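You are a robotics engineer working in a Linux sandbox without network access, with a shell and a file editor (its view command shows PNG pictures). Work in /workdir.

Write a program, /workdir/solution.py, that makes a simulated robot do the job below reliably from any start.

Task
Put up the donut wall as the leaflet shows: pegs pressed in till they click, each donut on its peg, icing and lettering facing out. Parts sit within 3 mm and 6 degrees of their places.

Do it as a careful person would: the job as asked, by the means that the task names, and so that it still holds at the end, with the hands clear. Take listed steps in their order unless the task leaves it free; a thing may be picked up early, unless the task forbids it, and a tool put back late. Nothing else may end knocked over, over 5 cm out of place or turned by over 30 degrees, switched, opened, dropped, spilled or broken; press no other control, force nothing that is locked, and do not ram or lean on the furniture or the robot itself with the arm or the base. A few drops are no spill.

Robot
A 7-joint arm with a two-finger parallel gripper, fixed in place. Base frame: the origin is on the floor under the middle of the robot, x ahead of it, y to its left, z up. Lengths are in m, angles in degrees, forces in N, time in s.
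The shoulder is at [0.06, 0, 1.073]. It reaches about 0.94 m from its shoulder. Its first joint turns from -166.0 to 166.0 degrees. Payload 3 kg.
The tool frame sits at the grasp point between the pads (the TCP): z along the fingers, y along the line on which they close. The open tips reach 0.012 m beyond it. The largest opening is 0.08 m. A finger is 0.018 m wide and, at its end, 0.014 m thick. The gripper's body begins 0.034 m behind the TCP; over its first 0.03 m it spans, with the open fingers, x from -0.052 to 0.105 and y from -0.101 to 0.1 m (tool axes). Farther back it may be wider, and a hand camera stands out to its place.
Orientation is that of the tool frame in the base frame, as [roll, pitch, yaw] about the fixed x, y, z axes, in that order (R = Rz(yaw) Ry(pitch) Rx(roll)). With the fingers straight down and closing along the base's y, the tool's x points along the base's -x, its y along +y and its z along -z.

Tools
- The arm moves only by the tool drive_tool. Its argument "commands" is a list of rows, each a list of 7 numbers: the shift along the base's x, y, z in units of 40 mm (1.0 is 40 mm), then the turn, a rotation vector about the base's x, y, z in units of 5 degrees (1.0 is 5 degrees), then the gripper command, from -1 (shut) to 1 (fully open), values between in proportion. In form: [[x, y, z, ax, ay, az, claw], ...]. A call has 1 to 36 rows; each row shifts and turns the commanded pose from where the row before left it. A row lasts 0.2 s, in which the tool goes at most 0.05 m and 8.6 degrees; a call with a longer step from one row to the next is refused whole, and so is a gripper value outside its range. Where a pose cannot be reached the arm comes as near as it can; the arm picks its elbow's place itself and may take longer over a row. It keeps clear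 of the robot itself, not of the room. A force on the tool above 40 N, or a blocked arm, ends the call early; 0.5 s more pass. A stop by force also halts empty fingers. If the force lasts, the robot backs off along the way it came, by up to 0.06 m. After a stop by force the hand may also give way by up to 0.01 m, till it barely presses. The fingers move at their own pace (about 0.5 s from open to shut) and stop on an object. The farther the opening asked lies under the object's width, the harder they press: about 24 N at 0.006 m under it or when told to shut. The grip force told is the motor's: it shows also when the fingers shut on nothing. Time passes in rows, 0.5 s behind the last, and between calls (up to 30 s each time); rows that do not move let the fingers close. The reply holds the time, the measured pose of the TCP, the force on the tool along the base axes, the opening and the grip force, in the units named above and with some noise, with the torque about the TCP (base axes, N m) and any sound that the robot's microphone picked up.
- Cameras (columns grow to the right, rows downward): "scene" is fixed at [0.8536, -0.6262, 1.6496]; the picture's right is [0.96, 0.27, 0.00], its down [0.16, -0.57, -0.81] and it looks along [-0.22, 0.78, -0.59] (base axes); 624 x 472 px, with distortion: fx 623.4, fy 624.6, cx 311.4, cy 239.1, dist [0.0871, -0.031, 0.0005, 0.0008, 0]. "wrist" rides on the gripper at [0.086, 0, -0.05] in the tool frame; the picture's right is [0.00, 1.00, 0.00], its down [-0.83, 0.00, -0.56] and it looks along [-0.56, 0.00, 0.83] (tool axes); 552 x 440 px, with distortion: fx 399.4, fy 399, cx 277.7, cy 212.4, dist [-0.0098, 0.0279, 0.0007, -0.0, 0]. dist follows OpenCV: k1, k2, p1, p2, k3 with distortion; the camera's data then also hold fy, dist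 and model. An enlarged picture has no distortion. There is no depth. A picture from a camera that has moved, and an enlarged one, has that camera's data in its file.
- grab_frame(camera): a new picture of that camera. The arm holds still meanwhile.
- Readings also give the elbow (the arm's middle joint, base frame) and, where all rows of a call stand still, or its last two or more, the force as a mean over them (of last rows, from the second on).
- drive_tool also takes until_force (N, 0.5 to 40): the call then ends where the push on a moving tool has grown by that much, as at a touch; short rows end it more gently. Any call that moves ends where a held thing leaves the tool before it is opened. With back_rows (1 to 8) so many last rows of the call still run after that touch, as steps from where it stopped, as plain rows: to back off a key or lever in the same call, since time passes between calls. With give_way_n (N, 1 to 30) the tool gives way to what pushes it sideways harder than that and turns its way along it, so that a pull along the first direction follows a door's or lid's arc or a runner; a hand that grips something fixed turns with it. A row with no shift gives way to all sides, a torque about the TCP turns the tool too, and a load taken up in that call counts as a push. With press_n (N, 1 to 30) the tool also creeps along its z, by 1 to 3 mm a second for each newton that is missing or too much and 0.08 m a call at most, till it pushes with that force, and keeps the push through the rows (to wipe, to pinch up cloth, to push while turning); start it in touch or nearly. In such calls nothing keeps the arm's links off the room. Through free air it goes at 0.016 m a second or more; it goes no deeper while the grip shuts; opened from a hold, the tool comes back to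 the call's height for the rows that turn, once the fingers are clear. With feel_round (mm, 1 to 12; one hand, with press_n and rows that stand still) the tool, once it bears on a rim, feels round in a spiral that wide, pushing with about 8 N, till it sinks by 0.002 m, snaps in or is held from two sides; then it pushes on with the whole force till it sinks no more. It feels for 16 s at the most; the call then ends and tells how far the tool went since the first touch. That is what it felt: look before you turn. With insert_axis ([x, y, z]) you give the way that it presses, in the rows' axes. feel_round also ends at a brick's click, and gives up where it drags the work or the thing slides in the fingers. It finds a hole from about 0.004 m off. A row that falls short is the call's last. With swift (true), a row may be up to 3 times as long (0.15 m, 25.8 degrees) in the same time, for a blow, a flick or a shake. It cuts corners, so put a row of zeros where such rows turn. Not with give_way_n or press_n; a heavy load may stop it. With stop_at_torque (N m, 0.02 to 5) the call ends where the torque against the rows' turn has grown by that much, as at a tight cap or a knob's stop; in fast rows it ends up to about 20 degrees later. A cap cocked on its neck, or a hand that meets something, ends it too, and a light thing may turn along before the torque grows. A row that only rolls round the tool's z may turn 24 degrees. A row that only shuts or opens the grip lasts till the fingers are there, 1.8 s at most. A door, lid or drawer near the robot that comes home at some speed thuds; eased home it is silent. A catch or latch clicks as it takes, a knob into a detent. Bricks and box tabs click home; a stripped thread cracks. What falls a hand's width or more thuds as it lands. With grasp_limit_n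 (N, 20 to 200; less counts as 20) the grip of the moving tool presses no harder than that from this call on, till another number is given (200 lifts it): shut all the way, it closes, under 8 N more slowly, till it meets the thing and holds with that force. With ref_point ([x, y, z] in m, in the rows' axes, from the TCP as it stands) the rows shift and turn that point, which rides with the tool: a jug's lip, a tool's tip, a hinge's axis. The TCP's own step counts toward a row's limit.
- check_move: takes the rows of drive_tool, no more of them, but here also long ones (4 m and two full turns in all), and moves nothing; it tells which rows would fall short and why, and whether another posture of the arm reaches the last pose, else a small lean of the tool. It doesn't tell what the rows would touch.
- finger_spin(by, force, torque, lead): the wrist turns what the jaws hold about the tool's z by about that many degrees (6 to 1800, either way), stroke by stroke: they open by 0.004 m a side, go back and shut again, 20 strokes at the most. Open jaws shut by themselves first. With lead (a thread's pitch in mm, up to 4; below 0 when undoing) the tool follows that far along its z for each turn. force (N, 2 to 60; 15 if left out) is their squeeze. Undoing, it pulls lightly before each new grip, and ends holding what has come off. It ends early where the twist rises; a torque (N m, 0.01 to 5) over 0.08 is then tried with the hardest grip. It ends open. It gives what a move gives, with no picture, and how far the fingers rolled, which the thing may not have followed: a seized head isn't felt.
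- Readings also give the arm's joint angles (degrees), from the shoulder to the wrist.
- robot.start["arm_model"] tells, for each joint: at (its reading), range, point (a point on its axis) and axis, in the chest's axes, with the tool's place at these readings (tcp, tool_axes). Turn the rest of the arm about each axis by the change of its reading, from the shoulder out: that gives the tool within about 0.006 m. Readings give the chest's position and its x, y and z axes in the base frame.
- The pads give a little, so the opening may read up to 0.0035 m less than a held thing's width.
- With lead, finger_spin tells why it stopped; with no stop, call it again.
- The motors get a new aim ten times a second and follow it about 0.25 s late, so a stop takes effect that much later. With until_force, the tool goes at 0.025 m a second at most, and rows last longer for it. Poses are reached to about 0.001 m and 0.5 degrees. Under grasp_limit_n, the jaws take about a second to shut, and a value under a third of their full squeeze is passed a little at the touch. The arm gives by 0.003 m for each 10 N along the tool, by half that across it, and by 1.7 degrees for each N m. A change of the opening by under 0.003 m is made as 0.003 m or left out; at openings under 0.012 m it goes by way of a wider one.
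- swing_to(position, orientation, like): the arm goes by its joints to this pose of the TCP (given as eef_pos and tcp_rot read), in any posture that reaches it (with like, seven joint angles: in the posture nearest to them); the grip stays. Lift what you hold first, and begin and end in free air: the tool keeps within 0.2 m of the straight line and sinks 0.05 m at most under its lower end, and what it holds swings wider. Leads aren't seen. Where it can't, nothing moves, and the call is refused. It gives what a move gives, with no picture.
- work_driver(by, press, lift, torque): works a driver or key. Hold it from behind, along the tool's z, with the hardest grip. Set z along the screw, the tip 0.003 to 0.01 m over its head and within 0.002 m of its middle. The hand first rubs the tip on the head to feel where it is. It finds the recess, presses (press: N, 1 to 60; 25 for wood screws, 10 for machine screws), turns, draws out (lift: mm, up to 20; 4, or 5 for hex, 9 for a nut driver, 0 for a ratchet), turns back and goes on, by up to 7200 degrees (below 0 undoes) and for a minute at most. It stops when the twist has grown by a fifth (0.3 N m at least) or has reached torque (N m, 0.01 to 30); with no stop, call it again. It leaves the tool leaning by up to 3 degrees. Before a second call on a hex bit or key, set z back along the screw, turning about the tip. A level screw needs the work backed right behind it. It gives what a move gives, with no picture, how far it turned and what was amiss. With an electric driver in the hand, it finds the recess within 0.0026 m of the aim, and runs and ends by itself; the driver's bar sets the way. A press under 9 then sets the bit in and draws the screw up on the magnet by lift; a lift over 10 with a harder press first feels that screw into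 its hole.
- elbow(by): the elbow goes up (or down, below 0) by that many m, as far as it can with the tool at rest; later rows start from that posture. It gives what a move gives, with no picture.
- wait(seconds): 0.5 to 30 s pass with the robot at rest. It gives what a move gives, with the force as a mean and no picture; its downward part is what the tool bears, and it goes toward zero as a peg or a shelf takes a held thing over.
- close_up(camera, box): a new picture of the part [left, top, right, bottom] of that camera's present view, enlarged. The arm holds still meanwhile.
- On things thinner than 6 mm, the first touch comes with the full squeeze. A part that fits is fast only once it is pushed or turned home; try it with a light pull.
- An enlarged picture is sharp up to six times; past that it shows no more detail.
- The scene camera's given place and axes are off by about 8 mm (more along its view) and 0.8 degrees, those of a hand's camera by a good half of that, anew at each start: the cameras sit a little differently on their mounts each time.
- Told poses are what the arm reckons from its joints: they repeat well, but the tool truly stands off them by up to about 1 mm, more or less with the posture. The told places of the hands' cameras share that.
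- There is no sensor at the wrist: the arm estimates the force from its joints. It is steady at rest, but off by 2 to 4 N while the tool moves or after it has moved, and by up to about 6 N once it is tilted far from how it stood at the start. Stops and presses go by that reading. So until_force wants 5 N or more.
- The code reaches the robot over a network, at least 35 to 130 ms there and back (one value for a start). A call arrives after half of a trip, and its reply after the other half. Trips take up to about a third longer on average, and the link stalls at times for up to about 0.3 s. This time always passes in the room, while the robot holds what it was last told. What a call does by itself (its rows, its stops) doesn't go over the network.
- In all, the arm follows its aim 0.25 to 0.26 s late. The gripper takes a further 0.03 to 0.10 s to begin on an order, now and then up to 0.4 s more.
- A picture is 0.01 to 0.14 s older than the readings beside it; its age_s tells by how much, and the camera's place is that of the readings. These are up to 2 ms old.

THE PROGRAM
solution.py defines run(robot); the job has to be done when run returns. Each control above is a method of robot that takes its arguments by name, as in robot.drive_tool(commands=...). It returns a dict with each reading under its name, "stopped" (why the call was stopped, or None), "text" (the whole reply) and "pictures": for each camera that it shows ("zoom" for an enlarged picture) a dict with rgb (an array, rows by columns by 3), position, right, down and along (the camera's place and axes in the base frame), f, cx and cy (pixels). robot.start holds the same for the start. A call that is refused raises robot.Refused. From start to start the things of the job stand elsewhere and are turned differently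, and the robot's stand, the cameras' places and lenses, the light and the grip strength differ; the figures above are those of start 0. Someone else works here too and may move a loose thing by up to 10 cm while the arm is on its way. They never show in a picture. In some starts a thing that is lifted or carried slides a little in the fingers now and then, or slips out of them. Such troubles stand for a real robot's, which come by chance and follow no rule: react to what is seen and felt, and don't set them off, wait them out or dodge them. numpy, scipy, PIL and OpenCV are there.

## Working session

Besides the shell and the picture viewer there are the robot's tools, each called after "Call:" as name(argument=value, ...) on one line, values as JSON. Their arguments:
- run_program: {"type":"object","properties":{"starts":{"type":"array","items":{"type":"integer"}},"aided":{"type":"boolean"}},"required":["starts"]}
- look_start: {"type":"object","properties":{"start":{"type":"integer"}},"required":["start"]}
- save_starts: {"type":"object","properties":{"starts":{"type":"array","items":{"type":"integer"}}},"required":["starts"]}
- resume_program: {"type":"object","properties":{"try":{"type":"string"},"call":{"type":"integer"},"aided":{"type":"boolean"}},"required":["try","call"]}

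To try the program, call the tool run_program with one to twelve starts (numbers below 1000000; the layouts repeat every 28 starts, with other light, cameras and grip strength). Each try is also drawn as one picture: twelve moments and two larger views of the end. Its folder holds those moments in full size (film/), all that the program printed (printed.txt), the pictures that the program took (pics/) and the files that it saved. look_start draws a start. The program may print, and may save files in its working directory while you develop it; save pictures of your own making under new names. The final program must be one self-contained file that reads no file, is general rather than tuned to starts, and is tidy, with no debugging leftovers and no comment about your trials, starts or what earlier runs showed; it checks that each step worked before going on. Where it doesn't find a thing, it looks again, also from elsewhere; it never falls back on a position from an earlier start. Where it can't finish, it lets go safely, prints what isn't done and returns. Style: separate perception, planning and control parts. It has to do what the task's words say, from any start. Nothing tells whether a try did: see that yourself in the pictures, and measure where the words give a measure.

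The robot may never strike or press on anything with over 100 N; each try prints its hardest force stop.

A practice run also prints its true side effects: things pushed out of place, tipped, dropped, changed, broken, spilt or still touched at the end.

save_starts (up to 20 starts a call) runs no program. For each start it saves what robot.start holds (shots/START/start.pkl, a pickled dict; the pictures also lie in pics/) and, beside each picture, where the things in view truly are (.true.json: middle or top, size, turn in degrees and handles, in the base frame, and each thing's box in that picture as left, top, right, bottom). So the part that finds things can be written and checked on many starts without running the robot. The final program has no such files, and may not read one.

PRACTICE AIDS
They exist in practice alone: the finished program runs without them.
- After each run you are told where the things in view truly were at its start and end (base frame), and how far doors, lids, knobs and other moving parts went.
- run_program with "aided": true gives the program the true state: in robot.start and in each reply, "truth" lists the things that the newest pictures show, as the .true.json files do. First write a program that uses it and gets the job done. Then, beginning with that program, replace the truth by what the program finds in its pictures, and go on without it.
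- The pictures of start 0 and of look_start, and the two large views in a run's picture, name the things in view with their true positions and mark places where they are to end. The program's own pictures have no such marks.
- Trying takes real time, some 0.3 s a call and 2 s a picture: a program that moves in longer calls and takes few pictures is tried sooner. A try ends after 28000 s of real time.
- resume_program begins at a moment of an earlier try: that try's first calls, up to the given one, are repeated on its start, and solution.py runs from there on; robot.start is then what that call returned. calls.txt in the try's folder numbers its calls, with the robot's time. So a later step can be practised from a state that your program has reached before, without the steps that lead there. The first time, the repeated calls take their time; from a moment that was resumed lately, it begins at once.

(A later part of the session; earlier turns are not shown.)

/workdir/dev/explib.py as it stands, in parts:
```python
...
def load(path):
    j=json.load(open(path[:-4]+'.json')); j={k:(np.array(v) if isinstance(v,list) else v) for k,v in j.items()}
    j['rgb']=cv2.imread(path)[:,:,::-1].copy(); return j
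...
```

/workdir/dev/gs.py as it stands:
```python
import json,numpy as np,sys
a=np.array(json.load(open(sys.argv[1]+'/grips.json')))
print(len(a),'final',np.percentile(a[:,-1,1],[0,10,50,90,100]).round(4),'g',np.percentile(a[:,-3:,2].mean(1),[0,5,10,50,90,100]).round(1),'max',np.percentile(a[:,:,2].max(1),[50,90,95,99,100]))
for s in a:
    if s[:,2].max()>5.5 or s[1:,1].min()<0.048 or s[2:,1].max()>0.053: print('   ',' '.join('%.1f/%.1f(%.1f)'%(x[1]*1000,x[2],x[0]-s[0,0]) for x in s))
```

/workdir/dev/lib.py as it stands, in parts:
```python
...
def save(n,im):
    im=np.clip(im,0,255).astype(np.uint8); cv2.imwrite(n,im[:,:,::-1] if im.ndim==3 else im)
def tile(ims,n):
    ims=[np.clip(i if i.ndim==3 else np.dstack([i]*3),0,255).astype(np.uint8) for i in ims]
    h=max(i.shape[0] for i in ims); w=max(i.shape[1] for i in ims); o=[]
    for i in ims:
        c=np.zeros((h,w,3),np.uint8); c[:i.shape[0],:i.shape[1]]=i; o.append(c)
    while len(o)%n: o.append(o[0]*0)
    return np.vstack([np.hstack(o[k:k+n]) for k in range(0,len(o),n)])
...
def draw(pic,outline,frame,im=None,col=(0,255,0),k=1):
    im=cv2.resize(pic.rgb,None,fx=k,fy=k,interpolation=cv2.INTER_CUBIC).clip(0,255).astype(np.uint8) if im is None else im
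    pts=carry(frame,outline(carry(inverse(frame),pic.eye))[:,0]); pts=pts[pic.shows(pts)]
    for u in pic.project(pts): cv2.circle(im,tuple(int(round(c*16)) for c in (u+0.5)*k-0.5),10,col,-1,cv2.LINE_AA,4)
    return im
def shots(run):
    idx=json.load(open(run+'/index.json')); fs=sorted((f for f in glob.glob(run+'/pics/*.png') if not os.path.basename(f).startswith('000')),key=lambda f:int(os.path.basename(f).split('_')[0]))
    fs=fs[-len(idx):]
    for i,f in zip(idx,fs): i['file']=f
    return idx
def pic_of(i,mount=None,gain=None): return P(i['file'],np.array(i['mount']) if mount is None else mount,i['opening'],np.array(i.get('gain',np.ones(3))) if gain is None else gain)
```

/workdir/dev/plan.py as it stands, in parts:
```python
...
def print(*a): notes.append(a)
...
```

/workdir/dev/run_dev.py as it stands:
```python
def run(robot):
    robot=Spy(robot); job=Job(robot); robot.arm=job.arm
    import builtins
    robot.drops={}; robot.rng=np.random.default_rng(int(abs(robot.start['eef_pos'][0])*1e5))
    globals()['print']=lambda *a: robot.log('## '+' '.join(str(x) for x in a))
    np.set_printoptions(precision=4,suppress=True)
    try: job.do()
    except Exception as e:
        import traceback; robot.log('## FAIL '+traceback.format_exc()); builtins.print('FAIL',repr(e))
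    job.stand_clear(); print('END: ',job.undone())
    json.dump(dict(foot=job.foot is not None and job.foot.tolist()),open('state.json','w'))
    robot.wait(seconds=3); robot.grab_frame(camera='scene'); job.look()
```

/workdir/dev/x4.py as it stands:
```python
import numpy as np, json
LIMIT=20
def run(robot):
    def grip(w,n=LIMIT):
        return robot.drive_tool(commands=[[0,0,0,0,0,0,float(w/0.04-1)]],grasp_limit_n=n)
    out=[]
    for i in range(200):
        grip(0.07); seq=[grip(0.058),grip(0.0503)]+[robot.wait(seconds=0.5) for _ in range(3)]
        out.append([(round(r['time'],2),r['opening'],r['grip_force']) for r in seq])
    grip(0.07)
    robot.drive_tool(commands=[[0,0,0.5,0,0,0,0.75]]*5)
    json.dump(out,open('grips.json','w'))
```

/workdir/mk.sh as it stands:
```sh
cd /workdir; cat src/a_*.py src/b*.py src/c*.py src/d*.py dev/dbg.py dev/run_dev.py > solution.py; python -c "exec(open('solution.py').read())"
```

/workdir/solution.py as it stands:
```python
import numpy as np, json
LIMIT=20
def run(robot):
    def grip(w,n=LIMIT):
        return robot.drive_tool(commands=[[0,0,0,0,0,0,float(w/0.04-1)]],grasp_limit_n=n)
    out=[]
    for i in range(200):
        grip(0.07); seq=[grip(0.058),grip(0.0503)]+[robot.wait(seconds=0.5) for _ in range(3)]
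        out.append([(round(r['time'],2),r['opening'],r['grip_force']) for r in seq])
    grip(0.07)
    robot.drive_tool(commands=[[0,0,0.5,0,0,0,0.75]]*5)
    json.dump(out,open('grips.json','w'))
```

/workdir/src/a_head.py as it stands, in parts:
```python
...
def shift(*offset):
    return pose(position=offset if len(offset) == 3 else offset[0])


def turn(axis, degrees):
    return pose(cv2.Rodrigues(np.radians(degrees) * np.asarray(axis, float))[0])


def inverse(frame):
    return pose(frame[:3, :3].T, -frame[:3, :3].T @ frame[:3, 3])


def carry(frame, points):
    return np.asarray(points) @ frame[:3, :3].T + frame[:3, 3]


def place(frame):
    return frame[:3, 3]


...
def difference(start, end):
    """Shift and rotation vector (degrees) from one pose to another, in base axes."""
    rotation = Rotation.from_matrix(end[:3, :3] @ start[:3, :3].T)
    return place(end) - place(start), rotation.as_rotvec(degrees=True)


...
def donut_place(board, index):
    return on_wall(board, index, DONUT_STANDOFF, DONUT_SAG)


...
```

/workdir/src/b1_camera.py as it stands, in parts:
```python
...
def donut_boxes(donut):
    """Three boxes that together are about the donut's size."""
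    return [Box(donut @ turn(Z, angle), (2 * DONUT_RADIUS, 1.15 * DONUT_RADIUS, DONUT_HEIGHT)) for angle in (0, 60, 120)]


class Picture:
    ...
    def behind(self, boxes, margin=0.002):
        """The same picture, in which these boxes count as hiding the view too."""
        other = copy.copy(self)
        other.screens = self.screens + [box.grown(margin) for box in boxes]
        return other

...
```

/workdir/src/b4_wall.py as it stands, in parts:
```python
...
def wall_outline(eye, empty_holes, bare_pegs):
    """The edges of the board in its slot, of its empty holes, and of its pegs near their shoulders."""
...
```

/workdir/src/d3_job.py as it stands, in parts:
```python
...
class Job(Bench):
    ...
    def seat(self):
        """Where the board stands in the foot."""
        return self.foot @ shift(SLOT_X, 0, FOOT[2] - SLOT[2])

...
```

```bash
cd /workdir && python dev/gs.py runs/029_start54; sed -i 's/^LIMIT=20/LIMIT=200/' dev/x4.py; cp dev/x4.py solution.py
```

```text
200 final [0.0434 0.0493 0.0503 0.051  0.0603] g [ 1.   1.4  1.6  3.2  5.7 13. ] max [ 3.6    6.1    6.305 26.918 31.6  ]
    57.9/0.2(0.0) 49.8/4.8(1.2) 49.8/4.6(2.3) 49.8/4.9(3.4) 49.9/6.0(4.5)
    57.1/0.0(0.0) 50.6/5.7(1.5) 50.6/5.6(2.6) 50.6/4.7(3.7) 50.6/5.4(4.8)
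    59.5/0.0(0.0) 51.5/5.3(1.0) 51.4/4.9(2.1) 51.5/6.2(3.2) 51.5/5.6(4.3)
    57.8/0.2(0.0) 52.6/0.1(0.8) 51.0/5.7(1.9) 51.0/5.5(3.0) 51.0/5.8(4.0)
    60.2/0.1(0.0) 52.2/0.0(0.8) 50.9/5.8(2.0) 50.7/5.8(3.1) 50.6/5.2(4.1)
    59.8/0.0(0.0) 50.6/6.0(1.0) 50.4/5.4(2.1) 50.6/5.6(3.2) 50.7/6.3(4.3)
    57.6/0.1(0.0) 51.2/5.4(1.0) 51.4/5.9(2.2) 51.2/5.3(3.3) 51.4/5.2(4.3)
    60.2/0.1(0.0) 52.3/0.1(0.8) 50.7/5.6(1.9) 50.7/5.5(2.9) 50.9/6.0(4.0)
    59.8/0.0(0.0) 50.2/4.8(0.8) 50.4/5.7(1.9) 50.2/5.1(3.0) 50.4/5.9(4.1)
    60.5/0.1(0.0) 51.5/5.6(1.0) 51.5/5.5(2.1) 51.5/5.5(3.2) 51.5/5.2(4.4)
    59.5/0.0(0.0) 50.2/5.9(1.0) 50.6/6.7(2.2) 50.2/6.3(3.3) 50.2/5.4(4.4)
    57.8/0.2(0.0) 51.4/6.0(0.8) 51.4/5.4(1.9) 51.5/6.1(3.0) 51.4/5.5(4.1)
    57.8/0.0(0.0) 50.6/0.1(1.2) 49.3/31.6(2.3) 51.4/2.2(3.4) 51.0/5.1(4.5)
    58.2/0.0(0.0) 50.4/5.6(1.0) 50.4/5.6(2.1) 50.6/6.0(3.2) 50.7/6.6(4.3)
    59.8/0.0(0.0) 52.6/0.1(0.7) 50.9/5.2(1.9) 51.0/5.4(2.9) 51.0/5.7(4.0)
    60.2/0.0(0.0) 52.2/0.0(0.9) 50.7/5.7(2.0) 50.7/5.5(3.1) 50.7/6.4(4.2)
    57.8/0.1(0.0) 51.4/6.1(1.5) 51.4/5.9(2.6) 51.4/5.7(3.7) 51.4/6.3(4.8)
    60.3/0.1(0.0) 52.5/0.1(0.7) 50.9/6.0(1.9) 50.9/5.6(3.0) 50.9/6.2(4.1)
    59.8/0.0(0.0) 50.2/4.8(1.0) 50.4/5.8(2.0) 50.2/5.4(3.1) 50.4/5.5(4.2)
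    57.8/0.2(0.0) 51.4/6.3(1.6) 51.0/5.7(2.7) 51.0/5.4(3.7) 51.2/6.1(4.9)
    60.2/0.0(0.0) 51.5/6.0(0.8) 51.4/5.7(1.9) 51.4/5.9(3.0) 51.4/6.1(4.0)
    57.8/0.1(0.0) 51.4/5.9(1.0) 51.4/5.3(2.1) 51.4/5.5(3.2) 51.4/5.8(4.3)
    57.4/0.1(0.0) 50.9/5.4(1.6) 51.0/6.2(2.6) 51.0/5.9(3.7) 51.0/6.0(4.9)
    57.0/0.0(0.0) 50.7/6.0(0.8) 50.6/6.2(1.9) 50.9/6.2(3.0) 50.7/6.2(4.1)
    57.8/0.1(0.0) 49.4/3.4(1.2) 50.6/2.4(2.3) 51.5/6.1(3.4) 51.5/5.4(4.5)
    57.9/0.1(0.0) 51.0/5.0(1.5) 51.2/6.1(2.6) 51.5/6.2(3.7) 51.2/6.0(4.8)
    57.8/0.1(0.0) 51.0/5.2(1.6) 51.4/6.4(2.7) 51.0/4.8(3.8) 51.2/5.7(4.9)
    57.8/0.1(0.0) 47.4/5.3(1.1) 51.4/5.9(2.2) 51.4/5.6(3.3) 51.4/5.7(4.4)
    57.9/0.1(0.0) 50.2/6.5(1.1) 50.2/6.5(2.2) 50.1/5.9(3.3) 49.9/5.6(4.4)
    60.5/0.1(0.0) 49.9/4.5(0.8) 50.2/5.6(1.8) 50.4/6.2(3.0) 50.2/6.0(4.1)
    57.8/0.0(0.0) 52.8/0.1(0.8) 51.0/5.0(1.9) 51.2/5.8(3.0) 51.4/5.8(4.1)
    60.5/0.1(0.0) 49.9/5.4(0.8) 51.4/2.7(1.9) 50.6/0.0(3.0) 43.4/10.0(4.1)
    57.9/0.0(0.0) 51.4/5.4(1.0) 51.4/5.0(2.1) 51.4/5.2(3.2) 51.4/5.8(4.3)
    57.8/0.0(0.0) 51.4/5.8(1.0) 51.4/5.9(2.1) 51.4/5.8(3.2) 51.4/5.0(4.3)
    57.4/0.0(0.0) 50.6/3.8(1.6) 51.0/6.9(2.7) 50.7/5.0(3.8) 51.0/6.6(4.9)
    60.5/0.0(0.0) 52.5/0.0(0.8) 50.9/5.6(1.9) 50.9/5.5(3.0) 51.0/6.0(4.1)
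    59.5/0.1(0.0) 50.6/1.0(1.2) 48.0/26.9(2.3) 51.0/3.6(3.4) 51.0/3.6(4.5)
    59.5/0.1(0.0) 44.6/4.5(1.2) 50.2/4.0(2.3) 50.2/3.8(3.4) 50.2/4.0(4.5)
    58.2/0.0(0.0) 47.7/5.4(1.2) 49.0/3.4(2.3) 50.2/3.8(3.4) 50.2/3.3(4.5)
    59.7/0.2(0.0) 44.8/4.6(1.2) 51.2/3.7(2.3) 50.7/0.0(3.4) 60.3/0.0(4.5)
    57.8/0.2(0.0) 50.1/1.7(1.1) 48.3/28.7(2.2) 50.6/2.6(3.3) 50.6/3.2(4.4)
    58.2/0.0(0.0) 44.6/4.8(1.1) 50.9/3.2(2.2) 50.9/3.4(3.3) 50.9/3.1(4.4)
    59.8/0.0(0.0) 44.8/4.5(1.3) 50.7/2.9(2.4) 50.9/3.4(3.6) 50.9/3.2(4.6)
```

Call:
resume_program(try="027_start54", call=216, aided=true)

```text
start 54: the program ran to its end; ended at 1604 s after 1202 calls; force stops 0; side effects: none; picture: runs/030_start54/film.png
truly, at the start (base frame, m): peg board middle [0.14, 0.753, 0.856], turned 46.0 degrees; donut sign middle [0.384, 0.752, 0.761], turned 32.0 degrees; pink ring donut middle [0.472, 0.377, 0.75], turned 144.0 degrees; brown ring donut middle [0.293, 0.437, 0.75], turned 47.0 degrees; white ring donut middle [0.733, 0.343, 0.757], turned -170.0 degrees; white ring donut middle [0.724, 0.174, 0.75], turned -122.0 degrees; pink ring donut middle [0.427, 0.228, 0.75], turned 43.0 degrees; brown ring donut middle [0.58, 0.323, 0.757], turned -4.0 degrees; donut peg middle [0.146, 0.567, 0.773], turned -17.0 degrees; donut peg middle [0.161, 0.613, 0.773], turned -17.0 degrees; donut peg middle [0.175, 0.658, 0.773], turned -17.0 degrees; donut peg middle [0.192, 0.552, 0.773], turned -17.0 degrees; donut peg middle [0.206, 0.598, 0.773], turned -17.0 degrees; donut peg middle [0.221, 0.644, 0.773], turned -17.0 degrees; peg holder middle [0.183, 0.605, 0.748], turned -17.0 degrees
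truly, at the end (base frame, m): peg board middle [0.485, 0.534, 0.856], turned -45.0 degrees; donut sign middle [0.485, 0.534, 0.969], turned -45.0 degrees; pink ring donut middle [0.472, 0.377, 0.75], turned 144.0 degrees; white ring donut middle [0.733, 0.343, 0.757], turned -170.0 degrees; white ring donut middle [0.724, 0.174, 0.75], turned -122.0 degrees; pink ring donut middle [0.419, 0.211, 0.75], turned 45.0 degrees; brown ring donut middle [0.58, 0.323, 0.757], turned -4.0 degrees; donut peg middle [0.409, 0.578, 0.831], turned 135.0 degrees; donut peg middle [0.409, 0.578, 0.906], turned 135.0 degrees; donut peg middle [0.529, 0.458, 0.906], turned 134.0 degrees; donut peg middle [0.529, 0.458, 0.831], turned 135.0 degrees; donut peg middle [0.469, 0.518, 0.831], turned 135.0 degrees; donut peg middle [0.469, 0.518, 0.906], turned 38.0 degrees; slate platter middle [0.625, 0.275, 0.743], turned -42.0 degrees; marble foot middle [0.488, 0.537, 0.756], turned -45.0 degrees
```

```bash
cd /workdir && python dev/gs.py runs/030_start54 | head -50
```

```text
200 final [0.0442 0.0491 0.0504 0.051  0.0515] g [ 0.   0.9  1.3  3.   4.  10.2] max [ 3.5    4.5    5.4    6.466 22.   ]
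    57.8/0.2(0.0) 49.4/2.3(1.2) 49.4/1.8(2.3) 49.8/3.7(3.4) 50.2/5.7(4.5)
    58.2/0.0(0.0) 51.5/5.5(1.0) 51.5/5.1(2.1) 51.5/5.6(3.2) 51.4/4.5(4.3)
    58.2/0.2(0.0) 50.2/5.8(0.9) 50.1/5.3(2.0) 50.2/5.4(3.1) 50.2/6.4(4.2)
    58.6/0.1(0.0) 50.2/0.1(1.0) 51.5/11.2(2.1) 48.6/6.4(3.2) 44.2/13.0(4.3)
    58.2/0.1(0.0) 50.6/5.9(1.1) 50.2/5.5(2.2) 50.4/6.1(3.3) 50.6/6.3(4.4)
    58.2/0.0(0.0) 50.2/5.6(1.1) 50.1/4.1(2.2) 50.4/6.1(3.3) 50.2/5.1(4.6)
    58.4/0.0(0.0) 47.4/5.0(1.0) 50.6/1.5(2.1) 50.9/2.6(3.2) 50.9/2.6(4.3)
    57.8/0.0(0.0) 50.6/0.6(1.0) 50.9/22.0(2.2) 50.7/3.0(3.2) 50.7/3.0(4.3)
```

```bash
cd /workdir && sh mk.sh; grep -n "^## \(wall\|donut\|lean\|move\|sign seen\|slid\|clasp\|right\|hang\)" runs/027_start51/log.txt | sed -n '22,140p' | cut -c1-140; grep -n "ROCK" src/*.py
```

```text
391:## slid [-0.1  0.   0.6] 0.85
392:## wall [-0.1 -1.1 -1.7] [-0.4 -0.2 -0.2]
396:## slid [  0.1  -6.  -15. ] 0.56
400:## slid [-0.7  0.   0. ] 0.5
407:## wall [ 0.5 -1.5 -2. ] [-0.2 -0.4 -0.1]
410:## wall [ 0.8 -0.6 -1.3] [-0.2 -0.6 -0.2]
413:## wall [ 1.  -1.1 -2.3] [-0.2 -0.5 -0. ]
414:## sign seen [array([0.0004, 0.0004, 0.    ]), array([ 0.1107, -0.4844,  0.2466])]
415:## donut 0 [-0.3  0.2 -0.8] [ 0.1 -0.7  0. ]
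416:## donut 1 [-0.5 -0.1 -1.5] [-0.2  0.3  0. ]
417:## donut 2 [ 0.4 -0.3  2.4] [ 1.1  0.7 -0. ]
418:## lean -0.5
423:## wall [ 0.8 -1.6 -0.1] [-0.5 -0.1 -0.5]
434:## clasp 0.0507 [2.6, 2.5, 2.5, 2.3]
441:## slid [-0.5 -0.5  0. ] 0.98
449:## wall [ 0.3 -0.8 -1.7] [-0.5 -0.3 -0.3]
459:## clasp 0.0507 [1.2, 1.4, 0.5, 1.8]
464:## slid [0. 0. 0.] 1.0
470:## wall [ 0.2 -1.1 -2.1] [-0.1 -0.6  0. ]
473:## wall [ 0.9 -0.9 -1.6] [-0.2 -0.8 -0.2]
476:## wall [ 1.  -0.4 -2.4] [-0.2 -0.6  0. ]
477:## sign seen [array([ 0.0006,  0.0005, -0.0001]), array([ 0.0757, -0.4874,  0.2487])]
478:## donut 0 [-0.6  0.3 -1.1] [-0.1 -1.2 -0. ]
479:## donut 1 [-0.8 -0.1 -1. ] [-0.  -0.8 -0. ]
480:## donut 2 [-0.5 -0.2 -1.7] [-0.4 -0.7 -0. ]
481:## lean -0.66
493:## wall [ 0.4 -1.  -2. ] [-0.1 -0.1  0. ]
496:## wall [ 0.6 -0.6 -1.8] [-0.2 -0.3 -0.2]
499:## wall [ 0.9 -0.8 -2.4] [-0.2 -0.1 -0.1]
500:## sign seen [array([ 0.0007,  0.0005, -0.0002]), array([-0.0971, -0.1286, -0.0253])]
501:## donut 0 [-0.7  0.3 -1.2] [ 0.1 -0.9  0. ]
502:## donut 1 [-1.2 -0.2 -1.3] [ 0.2 -1.7  0. ]
503:## donut 2 [-0.6 -0.3 -1.8] [-0.2 -0.2  0. ]
504:## lean -0.21
530:## clasp 0.0503 [1.8, 1.7, 1.5, 1.1]
542:## hang donut: the donut had to be laid out first
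561:## clasp 0.0511 [3.1, 2.7, 3.0, 3.0]
570:## slid [ 0.1 -1.4  0.4] 0.94
571:## wall [-0.1 -1.5  0.9] [-0.5  0.4 -0.5]
577:## slid [ 0.7 -1.   0.6] 0.84
603:## clasp 0.0511 [2.8, 3.0, 2.1, 2.9]
612:## slid [-0.5  0.  -0.6] 0.89
613:## wall [-0.8  0.2 -0.1] [-0.1  0.3  0.1]
620:## slid [-0.5  0.  -0.6] 0.83
644:## clasp 0.0507 [1.1, 0.9, 1.6, 0.9]
653:## slid [-1.7  3.6  8.6] 0.24
654:## hang donut: it slipped out of the fingers
678:## clasp 0.0495 [1.7, 1.7, 2.4, 1.4]
685:## slid [-0.8 -0.5  0. ] 0.86
686:## wall [-0.7 -0.  -1.7] [-0.2  0.6 -0. ]
690:## slid [0. 0. 0.] 0.59
698:## wall [-0.2 -1.5 -2.3] [-0.1 -0.1  0. ]
701:## wall [ 0.6 -0.7 -2.3] [-0.2 -0.3 -0.2]
704:## wall [ 0.9 -0.7 -2.5] [-0.2 -0.2  0. ]
705:## sign seen [array([0.0003, 0.0005, 0.0001]), array([ 0.0869, -0.8247,  0.2056])]
706:## donut 0 [-0.5  0.3 -0.8] [-0.4 -0.6 -0. ]
707:## donut 1 [-0.9 -0.  -0.5] [ 0.4  0.3 -0. ]
708:## donut 2 [-0.3 -0.1 -1.4] [-0.1 -0.7 -0. ]
709:## donut 3 [ 0.8  0.2 -1. ] [-0.7 -1.   0. ]
710:## donut 4 [1.1 0.2 0.1] [ 1.4 -2.4 -0. ]
711:## donut 5 [ 1.9  0.2 -1.2] [ 4.1 -4.5  0. ]
712:## lean -0.23
717:## wall [ 0.1 -0.9 -2.4] [-0.3  0.5 -0.2]
728:## clasp 0.0503 [1.4, 1.5, 1.3, 0.8]
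734:## slid [0. 0. 0.] 0.99
739:## wall [-1.4  0.2 -1.4] [-0.1  1.3 -0.1]
751:## clasp 0.0503 [1.0, 1.2, 1.7, 0.8]
756:## slid [-0.2  0.   0.6] 0.89
763:## wall [-2.9 -1.3  0.2] [-0.3  3.  -0.2]
766:## wall [-3.1 -0.3  1.1] [0.  2.7 0.1]
769:## wall [-2.5 -2.1  1.6] [-1.2  1.5 -0.2]
770:## sign seen False
771:## donut 0 [-4.4 -0.3  4.9] [-0.6 -3.1  0. ]
772:## donut 1 [-4.1 -0.4  5.6] [ 0.  -4.1  0. ]
773:## donut 2 [-3.4  0.1  6. ] [ 0.6 -3.8 -0. ]
774:## donut 3 [-1.9 -0.2  0.7] [-1.7 -4.2  0. ]
775:## donut 4 [-1.9  0.   1.6] [ 1.1 -5.4  0. ]
776:## donut 5 [-1.3  0.7  0.5] [-0.4 -6.8  0. ]
777:## lean 2.0
781:## wall [ 0.2 -0.6 -0.5] [-0.4 -0.3 -0.3]
791:## clasp 0.0507 [1.3, 1.8, 0.6, 1.5]
796:## slid [-0.1 -0.1  1. ] 0.96
802:## wall [-0.3 -1.2 -0.9] [-0.5 -0.  -0.6]
812:## clasp 0.0499 [1.4, 1.5, 1.7, 1.1]
817:## slid [0. 0. 0.] 0.99
822:## wall [ 0.  -0.6 -2. ] [-0.4 -0.  -0.2]
832:## clasp 0.0507 [1.6, 1.4, 0.4, 1.5]
840:## slid [0. 0. 0.] 0.99
846:## wall [ 0.2 -0.7 -2.3] [-0.1 -0.6  0.1]
849:## wall [ 0.7 -0.6 -2.1] [-0.2 -0.8 -0.2]
852:## wall [ 1.2 -0.9 -2.4] [-0.2 -0.8 -0.1]
853:## sign seen [array([0.0002, 0.0005, 0.0001]), array([ 0.1067, -0.4823,  0.2645])]
854:## donut 0 [-0.1  0.3 -5.6] [-1.1 -1.1  0. ]
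855:## donut 1 [-0.7 -0.1 -0.5] [ 0.2 -0.3 -0. ]
856:## donut 2 [-0.4 -0.1 -1.3] [ 0.7 -1.5 -0. ]
857:## donut 3 [ 0.8  0.2 -0.8] [-1.  -1.2 -0. ]
858:## donut 4 [1.2 0.2 0.2] [ 1.2 -2.7  0. ]
859:## donut 5 [ 1.4 -0.2 -1.3] [-2.6 -5.1  0. ]
860:## lean -0.75
864:## wall [ 0.7 -0.7  0.2] [-0.1 -0.9  0. ]
874:## clasp 0.0499 [1.7, 1.7, 1.8, 1.8]
880:## slid [0.3 0.  0. ] 0.98
885:## wall [-0.  -1.9 -1.8] [-0.2 -0.5 -0.1]
888:## wall [ 1.1 -0.3 -2.4] [-0.2 -1.  -0.1]
891:## wall [ 1.1 -0.5 -1.5] [-0.2 -0.9 -0.1]
892:## sign seen [array([0.0004, 0.0006, 0.0001]), array([ 0.0768, -0.7657,  0.2362])]
893:## donut 0 [-0.4  0.4 -0.1] [-0.6 -1.  -0. ]
894:## donut 1 [-0.9 -0.1 -0.7] [-0.2 -0.  -0. ]
895:## donut 2 [-0.5 -0.2 -1.5] [ 0.5 -1.2  0. ]
896:## donut 3 [ 0.3  0.4 -1.3] [-1.1 -1.3  0. ]
897:## donut 4 [1.  0.3 0. ] [ 0.6 -2.7 -0. ]
898:## donut 5 [ 2.1  0.1 -1.1] [-1.5 -4.5  0. ]
899:## lean -0.79
911:## wall [ 0.3 -1.2 -1.7] [-0.1 -0.1  0. ]
914:## wall [ 0.7 -0.6 -2.1] [-0.1 -0.2 -0.1]
917:## wall [ 0.9 -0.5 -2.5] [-0.2 -0.1  0. ]
918:## sign seen [array([0.0003, 0.0006, 0.0001]), array([ 0.0957, -0.162 ,  0.2027])]
919:## donut 0 [-0.6  0.4 -0.2] [-0.1 -1.2  0. ]
920:## donut 1 [-0.8 -0.  -0.4] [0.8 0.2 0. ]
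src/c2_grasps.py:5:ROCK = 2.0
src/d3_job.py:160:        self.board = self.seat @ turn(Y, np.clip(lean_of(board), -ROCK, ROCK))
src/d3_job.py:448:            hole = pose(on_wall(self.seat @ turn(Y, ROCK / 2), index)[:3, :3], place(on_wall(self.for_the_hand(board), index)))
```

```bash
cd /workdir && cat dev/lib.py | head -60; cat dev/t81.py | head -40; cat src/b1_camera.py; sed -n 735,770p runs/027_start51/log.txt | grep -n "PIC\|##" 
```

```text
import sys, json, glob, os, pickle, time
exec(''.join(open(f).read() for f in sorted(glob.glob('/workdir/src/[a-c]*.py'))))
np.set_printoptions(precision=4,suppress=True,linewidth=180)
def raw(path):
    j=json.load(open(path[:-4]+'.json')); j['rgb']=cv2.imread(path)[:,:,::-1].copy(); return j
def save(n,im):
    im=np.clip(im,0,255).astype(np.uint8); cv2.imwrite(n,im[:,:,::-1] if im.ndim==3 else im)
def tile(ims,n):
    ims=[np.clip(i if i.ndim==3 else np.dstack([i]*3),0,255).astype(np.uint8) for i in ims]
    h=max(i.shape[0] for i in ims); w=max(i.shape[1] for i in ims); o=[]
    for i in ims:
        c=np.zeros((h,w,3),np.uint8); c[:i.shape[0],:i.shape[1]]=i; o.append(c)
    while len(o)%n: o.append(o[0]*0)
    return np.vstack([np.hstack(o[k:k+n]) for k in range(0,len(o),n)])
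def label(im,t):
    im=np.ascontiguousarray(np.clip(im,0,255).astype(np.uint8)); cv2.putText(im,str(t),(3,13),0,0.45,(255,255,0),1); return im
def P(path,mount=np.eye(4),opening=0.08,gain=np.ones(3)):
    p=Picture(raw(path),mount,gain,opening); return p
def draw(pic,outline,frame,im=None,col=(0,255,0),k=1):
    im=cv2.resize(pic.rgb,None,fx=k,fy=k,interpolation=cv2.INTER_CUBIC).clip(0,255).astype(np.uint8) if im is None else im
    pts=carry(frame,outline(carry(inverse(frame),pic.eye))[:,0]); pts=pts[pic.shows(pts)]
    for u in pic.project(pts): cv2.circle(im,tuple(int(round(c*16)) for c in (u+0.5)*k-0.5),10,col,-1,cv2.LINE_AA,4)
    return im
def shots(run):
    idx=json.load(open(run+'/index.json')); fs=sorted((f for f in glob.glob(run+'/pics/*.png') if not os.path.basename(f).startswith('000')),key=lambda f:int(os.path.basename(f).split('_')[0]))
    fs=fs[-len(idx):]
    for i,f in zip(idx,fs): i['file']=f
    return idx
def pic_of(i,mount=None,gain=None): return P(i['file'],np.array(i['mount']) if mount is None else mount,i['opening'],np.array(i.get('gain',np.ones(3))) if gain is None else gain)
exec(open('/workdir/dev/plan0.py').read().split('class Done')[0])
job,pic=world('runs/025_start35',1); job.pegs_in={1,2,3,4,5}; job.note_wall(job.seat)
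sh,mid=(0.3859,0.5805),(0.395,0.594)
peg=along_axis(np.r_[np.subtract(mid,sh),0],np.r_[sh,0.746]); peg=peg@turn(Z,heading(-peg[2]))
print(carry(inverse(job.peg_holder),carry(peg,[[0,0,0],[0,0,0.042]])).round(4))
for off in (-0.007,0.007,-0.009,0.009):
  for tilt in (-27,-14,0,14,27,42):
    H=lying_holds(0.0165,(90,),(0,),(tilt,),(off,))
    T=np.array([peg@h for _,h in H])
    print(off,tilt,{n:(box_gaps(T,HAND_BOXES+finger_boxes(0.066),job.room.things[n])*1000).round(1).tolist() for n in('pegs','table','foot','board','hung pegs')})
# ------------------------------------------------------------------------------------------------
# Perception: pictures and the fitting of outlines
# ------------------------------------------------------------------------------------------------
CAMERA = pose(np.c_[[0, 1, 0], [-0.8270, 0, -0.5622], [-0.5622, 0, 0.8270]], [0.086, 0, -0.05])
LIGHT, WARM, GOLD = np.eye(3)
HUES = np.float32([[100, -100, 0], [-100, 200, -100]])


def tones(rgb):
    """Brightness, and two hues that shadows leave alone: red over green, and yellow beyond that."""
    return 0.5 * rgb.mean(-1), *np.moveaxis(np.log(rgb + 6) @ HUES.T, -1, 0)


class Box:
    """A box of the given size round the origin of a pose."""

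    def __init__(self, frame, size):
        self.frame, self.half = frame, np.asarray(size, float) / 2

    @classmethod
    def between(cls, frame, low, high):
        low, high = np.minimum(low, high), np.maximum(low, high)
        return cls(frame @ shift((low + high) / 2), high - low)

    @classmethod
    def on(cls, frame, size):
        """The box that stands on the origin of the pose."""
        return cls(frame @ shift(0, 0, size[2] / 2), size)

    def moved(self, frame):
        return Box(frame @ self.frame, 2 * self.half)

    def grown(self, margin):
        return Box(self.frame, 2 * (self.half + margin))

    def filled(self, spacing):
        """Points throughout the box."""
        return carry(self.frame, grid(*[np.linspace(-half, half, 2 + int(2 * half / spacing)) for half in self.half]))

    def holds(self, point, margin=0.0):
        return bool((np.abs(carry(inverse(self.frame), point)) < self.half + margin).all())

    def hides(self, eye, points):
        start = carry(inverse(self.frame), eye)
        way = carry(inverse(self.frame), points) - start
        way = np.where(np.abs(way) < 1e-9, 1e-9, way)
        first, second = (-self.half - start) / way, (self.half - start) / way
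        enter, leave = np.minimum(first, second).max(-1), np.maximum(first, second).min(-1)
        return (enter < leave) & (enter < 1) & (leave > 0)


def finger_boxes(opening):
    """The two fingers in the tool frame."""
    steps = [(0.0105, 0.0145, -0.010, 0.012), (0.0105, 0.021, -0.022, -0.010), (0.012, 0.027, -0.036, -0.022)]
    return [Box.between(np.eye(4), (-x, side * opening / 2, back), (x, side * (opening / 2 + y), front))
            for side in (-1, 1) for x, y, back, front in steps]


def board_boxes(board):
    return [Box.on(board, BOARD), Box.on(board @ shift(0, 0, BOARD[2]), TAB)]


def peg_box(peg):
    return Box.between(peg, (-PEG_RADIUS, -PEG_RADIUS, -PEG_TENON), (PEG_RADIUS, PEG_RADIUS, PEG_BODY))


def donut_boxes(donut):
    """Three boxes that together are about the donut's size."""
    return [Box(donut @ turn(Z, angle), (2 * DONUT_RADIUS, 1.15 * DONUT_RADIUS, DONUT_HEIGHT)) for angle in (0, 60, 120)]


class Picture:
    """A picture of the hand's camera.

    `mount` is how the camera truly sits off its told place, and `gain` undoes its colour cast.
    """

    def __init__(self, shot, mount, gain, opening):
        self.raw = np.asarray(shot["rgb"], np.float32)
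        self.rgb = self.raw * np.float32(gain)
        self.size = np.array(self.raw.shape[1::-1])
        u, _, v = np.linalg.svd(np.c_[shot["right"], shot["down"], shot["along"]])
        self.told = pose(u @ v, shot["position"])
        self.tool = self.told @ inverse(CAMERA)
        self.mount, self.opening = mount, opening
        self.focal = np.array([shot["f"], shot.get("fy", shot["f"])])
        self.centre = np.array([shot["cx"], shot["cy"]])
        self.lens = np.asarray(shot.get("dist", np.zeros(5)), float)
        self.screens = [box.moved(self.tool).grown(0.0015) for box in finger_boxes(opening)]

    @property
    def frame(self):
        return self.told @ self.mount

    @property
    def eye(self):
        return place(self.frame)

    def behind(self, boxes, margin=0.002):
        """The same picture, in which these boxes count as hiding the view too."""
        other = copy.copy(self)
        other.screens = self.screens + [box.grown(margin) for box in boxes]
        return other

    def _distort(self, flat):
        k1, k2, p1, p2, k3 = self.lens
        x, y = flat[..., 0], flat[..., 1]
        r2 = np.minimum(x * x + y * y, 2.0)
        gain = 1 + r2 * (k1 + r2 * (k2 + r2 * k3))
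        return np.stack([x * gain + 2 * p1 * x * y + p2 * (r2 + 2 * x * x),
                         y * gain + 2 * p2 * x * y + p1 * (r2 + 2 * y * y)], -1)

    def project(self, points, remount=np.eye(4)):
        seen = carry(inverse(self.frame @ remount), points)
        flat = np.clip(seen[..., :2] / np.maximum(seen[..., 2:], 1e-4), -5, 5)
        return self._distort(flat) * self.focal + self.centre

    def rays(self, pixels):
        flat = target = (np.asarray(pixels, float) - self.centre) / self.focal
        for _ in range(4):
            flat = flat + target - self._distort(flat)
        return unit(np.concatenate([flat, np.ones_like(flat[..., :1])], -1)) @ self.frame[:3, :3].T

    def at_height(self, pixels, z):
        rays = self.rays(pixels)
        return self.eye + rays * (z - self.eye[2]) / np.minimum(rays[..., 2:], -1e-3)

    def shows(self, points, rim=3):
        pixels = self.project(points)
        shown = ((pixels > rim) & (pixels < self.size - 1 - rim)).all(-1)
        for box in self.screens:
            shown &= ~box.hides(self.eye, points)
        return shown

    def looks_down_on(self, points):
        return unit(self.eye - points)[..., 2] > 0.53

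    def sample(self, pixels, image=None):
        pixels = np.asarray(pixels, np.float32)
        grid = pixels.reshape(pixels.shape[0], -1, 2)
        values = cv2.remap(self.rgb if image is None else image, grid, None, cv2.INTER_LINEAR,
                           borderMode=cv2.BORDER_REPLICATE)
        return values.reshape(pixels.shape[:-1] + values.shape[2:])

    def tones_at(self, points):
        """Brightness and the two hues at those of the points that the picture shows."""
        points = np.reshape(points, (-1, 3))
        return tones(self.sample(self.project(points), cv2.GaussianBlur(self.rgb, (0, 0), 0.7))[self.shows(points)])

    def scale(self, point):
        """Pixels to the metre at this point."""
        return self.focal[0] / max(carry(inverse(self.frame), point)[2], 0.02)


class Plan:
    """A picture redrawn on the xy plane of a pose: rows run along its x, columns along its y."""

    def __init__(self, picture, frame, radius, cell):
        self.frame, self.cell, self.middle = frame, cell, int(radius / cell)
        ticks = np.arange(-self.middle, self.middle + 1) * cell
        points = carry(frame, np.stack(np.meshgrid(ticks, ticks, [0.0], indexing="ij"), -1)[:, :, 0])
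        pixels, blur = picture.project(points), max(0.4 * cell * picture.scale(place(frame)), 0.6)
        self.light, self.warm, self.gold = tones(picture.sample(pixels, cv2.GaussianBlur(picture.rgb, (0, 0), blur)))
        self.glare = picture.sample(pixels, picture.raw).max(-1) > 250
        self.points, self.shown = points, picture.shows(points)

    def search(self, layers, score, step):
        """The best score and pose of a pattern that repeats after half a turn.

        `score` gets a function mean(layer, x, y) over the ranges x and y of the pattern; the last
        layer is the share that the picture shows.
        """
        stack = np.dstack([layer * self.shown for layer in layers] + [self.shown]).astype(np.float32)
        size, pad, best = stack.shape[0], int(0.2 / self.cell), (-np.inf, None)
        for angle in np.arange(0, 180, step):
            spin = cv2.getRotationMatrix2D((self.middle, self.middle), -angle, 1)
            sums = cv2.integral(np.pad(cv2.warpAffine(stack, spin, (size, size)), ((pad, pad), (pad, pad), (0, 0))),
                                sdepth=cv2.CV_32F).transpose(2, 0, 1).copy()

            def mean(layer, x, y):
                r0, c0 = (int(round(pad + 0.5 + low / self.cell)) for low in (min(x), min(y)))
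                r1, c1 = (int(round(pad + 0.5 + high / self.cell)) for high in (max(x), max(y)))
                corner = [sums[layer, r:r + size, c:c + size] for r in (r0, r1) for c in (c0, c1)]
                return (corner[0] - corner[1] - corner[2] + corner[3]) / ((r1 - r0) * (c1 - c0))

            scores = score(mean)
            row, column = np.unravel_index(np.argmax(scores), scores.shape)
            if scores[row, column] > best[0]:
                offset = shift((row - self.middle) * self.cell, (column - self.middle) * self.cell, 0)
                best = scores[row, column], self.frame @ turn(Z, angle) @ offset
        return best


def edge(start, end, inward, tint=None, spacing=0.006):
    """Sample points of a straight edge. Inward of it lies more of the colour `tint`; None: any change."""
    start, end = np.asarray(start, float), np.asarray(end, float)
    count = max(2, int(np.linalg.norm(end - start) / spacing))
    points = start + np.outer((np.arange(count) + 1) / (count + 1), end - start)
    return curve(points, end - start, inward, tint)


def curve(points, tangents, inward, tint=None):
    parts = [points, unit(np.asarray(tangents, float)), inward, np.zeros(3) if tint is None else tint]
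    return np.stack(np.broadcast_arrays(*parts), 1)


def part_outline(outline, frame, eye):
    """The edge samples of a part that has this pose in the thing."""
    samples = outline(carry(inverse(frame), eye))
    samples[:, :3] = samples[:, :3] @ frame[:3, :3].T
    samples[:, 0] += place(frame)
    return samples


def polygon(corners, tint=None, spacing=0.006):
    corners = np.asarray(corners, float)
    ends = np.roll(corners, -1, 0)
    return np.concatenate([edge(a, b, unit(corners.mean(0) - (a + b) / 2), tint, spacing)
                           for a, b in zip(corners, ends)])


def rectangle(size, z, x=0.0):
    return [(x + i * size[0] / 2, j * size[1] / 2, z) for i, j in ((-1, -1), (1, -1), (1, 1), (-1, 1))]


def grid(xs, ys, zs):
    return np.stack(np.meshgrid(xs, ys, zs, indexing="ij"), -1).reshape(-1, 3)


def box_outline(size, eye, tint, spacing=0.004):
    """The silhouette of a box that stands on the origin."""
    half, middle, edges = size / 2, Z * size[2] / 2, []
    for (i, j), a, b in itertools.product(itertools.permutations(range(3), 2), (-1, 1), (-1, 1)):
        if a * (eye - middle)[i] > half[i] and b * (eye - middle)[j] <= half[j]:
            first, second, third = np.eye(3)[[i, j, 3 - i - j]]
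            centre = middle + (a * first + b * second) * half
            edges.append(edge(centre - third * half, centre + third * half, -a * first - b * second, tint, spacing))
    return np.concatenate(edges)


def trace(picture, samples, frame, reach):
    """Finds each sample's edge within `reach` of where it should be.

    Gives the samples in view, where their edges lie in the picture, the normals and the contrast.
    """
    samples = samples[picture.shows(carry(frame, samples[:, 0]), rim=5)]
    if not len(samples):
        return np.zeros((0, 3)), np.zeros((0, 2)), np.zeros((0, 2)), np.zeros(0)
    points, tangents, inward, tint = samples.transpose(1, 0, 2)
    pixels = picture.project(carry(frame, points))
    along = unit(picture.project(carry(frame, points + 1e-4 * tangents)) - pixels)
    normal = along[:, ::-1] * (1, -1)
    normal *= np.sign(((picture.project(carry(frame, points + 1e-4 * inward)) - pixels) * normal).sum(1))[:, None]
    span = max(2.0, max(reach, 0.0012) * picture.scale(carry(frame, points.mean(0))))
    offsets = np.arange(-int(2 * span) - 6, int(2 * span) + 7) / 2
    grid = (pixels[:, None, None] + offsets[:, None, None] * normal[:, None, None]
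            + np.arange(-2, 3)[:, None] * along[:, None, None])
    profile = picture.sample(grid).mean(2)
    slope = 2 * ndimage.gaussian_filter1d(profile, 1.6, axis=1, order=1, mode="nearest")
    level = 6 + ndimage.gaussian_filter1d(profile, 8, axis=1, mode="nearest")
    slope = np.dstack([0.5 * slope.mean(-1), slope / level @ HUES.T])
    contrast = np.where(tint.any(1)[:, None], np.einsum("nkc,nc->nk", slope, tint), np.linalg.norm(slope, axis=2))
    peak = (contrast >= np.roll(contrast, 1, 1)) & (contrast >= np.roll(contrast, -1, 1)) & (np.abs(offsets) <= span)
    index = np.argmax(np.where(peak, contrast * np.exp(-0.7 * (offsets / span) ** 2), -1), 1).clip(1, len(offsets) - 2)
    rows = np.arange(len(index))
    before, top, after = (contrast[rows, index + k] for k in (-1, 0, 1))
    offset = offsets[index] + np.clip(0.25 * (after - before) / np.maximum(2 * top - before - after, 1e-6), -0.5, 0.5)
    return points, pixels + offset[:, None] * normal, normal, np.where(peak[rows, index], np.maximum(top, 0), 0)


def settle(residuals, step, slack, weight, spread, rounds=4):
    """Robust least squares in which each unknown is also drawn to zero according to its slack."""
    free = np.flatnonzero(slack)
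    for _ in range(rounds):
        misses = residuals(step)
        slopes = np.stack([(residuals(step + 1e-3 * slack * (np.arange(len(step)) == k)) - misses) / 1e-3
                           for k in free], 1)
        weighted = slopes.T * weight / (spread ** 2 + misses ** 2)
        step = step.copy()
        step[free] -= slack[free] * np.linalg.solve(weighted @ slopes + np.eye(len(free)),
                                                    weighted @ misses + step[free] / slack[free])
    return step


def fit(pictures, outline, guess, slack, reach=0.008, swell=0.0, mount_slack=np.zeros(6)):
    """Moves `guess` till the outline lies on the pictures' edges.

    `outline` gives the edge samples seen from an eye in the thing's frame. `slack` tells how far
    the pose may be off along and about its own axes, and `swell` by how many pixels blur may make
    the thing look larger or smaller. Returns the pose, the share of the outline that was found,
    and the change of the camera's mount.
    """
    slack, step, support = np.r_[slack, mount_slack, swell], np.zeros(13), 0.0
    mounts = [picture.mount for picture in pictures]
    for span in reach * np.array([1, 0.7, 0.45, 0.25, 0.12, 0.06]):
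        frame, marks = guess @ nudge(step[:6]), []
        for picture, mount in zip(pictures, mounts):
            picture.mount = mount @ nudge(step[6:12])
            marks.append(trace(picture, outline(carry(inverse(frame), picture.eye)), frame, span))
            picture.mount = mount

        def residuals(trial):
            moved, remount = guess @ nudge(trial[:6]), nudge(trial[6:12])
            return trial[12] + np.concatenate([((picture.project(carry(moved, points), remount) - found) * normal).sum(1)
                                               for picture, (points, found, normal, _) in zip(pictures, marks)])

        contrast = np.concatenate([mark[3] for mark in marks])
        if len(contrast) < 8:
            return guess, 0.0, np.eye(4)
        weight = contrast ** 2 / (contrast ** 2 + 2.0 ** 2)
        scale = pictures[0].scale(place(frame))
        step = settle(residuals, step, slack, weight, max(0.4, 0.2 * span * scale))
        support = np.mean((np.abs(residuals(step)) < max(1.0, 0.0006 * scale)) & (contrast > 1.0))
    return guess @ nudge(step[:6]), support, nudge(step[6:12])


def ground(picture, z):
    """The level pose at this height in the middle of the picture."""
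    return shift(picture.at_height(picture.centre, z))


4:618 PIC #124 move_donut
5:## wall [-1.4  0.2 -1.4] [-0.1  1.3 -0.1]
17:## clasp 0.0503 [1.0, 1.2, 1.7, 0.8]
18:630 PIC #125 move_donut>clasp
21:633 PIC #126 move_donut>release_donut
22:## slid [-0.2  0.   0.6] 0.89
28:639 PIC #127 inspect>wall_views>view
29:## wall [-2.9 -1.3  0.2] [-0.3  3.  -0.2]
31:641 PIC #128 inspect>wall_views>view
32:## wall [-3.1 -0.3  1.1] [0.  2.7 0.1]
34:643 PIC #129 inspect>wall_views>view
35:## wall [-2.5 -2.1  1.6] [-1.2  1.5 -0.2]
36:## sign seen False
```

```bash
cd /workdir && cat > dev/t90.py <<'E'
exec(open('/workdir/dev/lib.py').read())
run='runs/027_start51'; idx=shots(run); foot=np.array(json.load(open(run+'/state.json'))['foot']); seat=foot@shift(SLOT_X,0,FOOT[2]-SLOT[2])
ims=[]
for k in (124,127,128,129):
    i=idx[k]; p=pic_of(i); t=[t for t in i['truth'] if 'peg board' in t['name']][0]; print(k,i['tag'],'truth',carry(inverse(seat),t['centre']).round(4),t['tilt'])
    for lean in (0,1.3,2,-1):
        g=seat@turn(Y,lean)
        scr=[Box.on(g@shift(0,0,BOARD[2]),SIGN)]+[b for j in range(6) for b in donut_boxes(donut_place(g,j))]
        q=p.behind(scr)
        b,s,_=fit([q],lambda eye: wall_outline(eye,[],[]),g,[0.0015,0.0015,0.0015,0.25,1.5,0.3],0.007)
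        print('  ',lean,(place(inverse(seat)@b)*1000).round(1),difference(np.eye(4),inverse(seat)@b)[1].round(1),round(s,2))
        if lean==1.3: ims.append(draw(q,lambda eye: wall_outline(eye,[],[]),b,k=1.5))
save('dev/g.png',tile(ims,2))
E
python dev/t90.py
```

```text
124 move_donut truth [-0.0004 -0.0007  0.108 ] 90
   0 [-1.3  0.2 -1.4] [-0.1  1.3 -0.1] 1.0
   1.3 [-1.4  0.2 -1.5] [-0.1  1.5 -0. ] 1.0
   2 [-1.5  0.2 -1.5] [-0.1  1.7  0. ] 1.0
   -1 [-1.3  0.2 -1.4] [-0.2  1.  -0.1] 1.0
127 inspect>wall_views>view truth [-0.0004 -0.0007  0.108 ] 90
   0 [ 0.5 -1.1 -2.7] [-0.1 -0.3  0. ] 0.98
   1.3 [-2.9 -1.3  0.2] [-0.3  3.  -0.2] 0.81
   2 [-3.  -1.3  0.4] [-0.3  2.9 -0.2] 0.81
   -1 [ 0.5 -1.1 -2.7] [-0.1 -0.4  0. ] 0.99
128 inspect>wall_views>view truth [-0.0004 -0.0007  0.108 ] 90
   0 [ 0.7 -0.5 -2.4] [-0.2 -0.5 -0.1] 0.99
   1.3 [-3.1 -0.3  1.1] [0.  2.7 0. ] 0.83
   2 [-3.1 -0.3  1.1] [0.  2.7 0.1] 0.83
   -1 [ 0.7 -0.5 -2.4] [-0.2 -0.5 -0.1] 0.99
129 inspect>wall_views>view truth [-0.0004 -0.0007  0.108 ] 90
   0 [ 0.9 -0.8 -2.3] [-0.2 -0.5  0. ] 1.0
   1.3 [ 0.9 -0.8 -2.3] [-0.2 -0.4  0. ] 0.88
   2 [-2.5 -2.1  1.6] [-1.2  1.5 -0.2] 0.7
   -1 [ 0.9 -0.8 -2.3] [-0.2 -0.4  0. ] 1.0
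```

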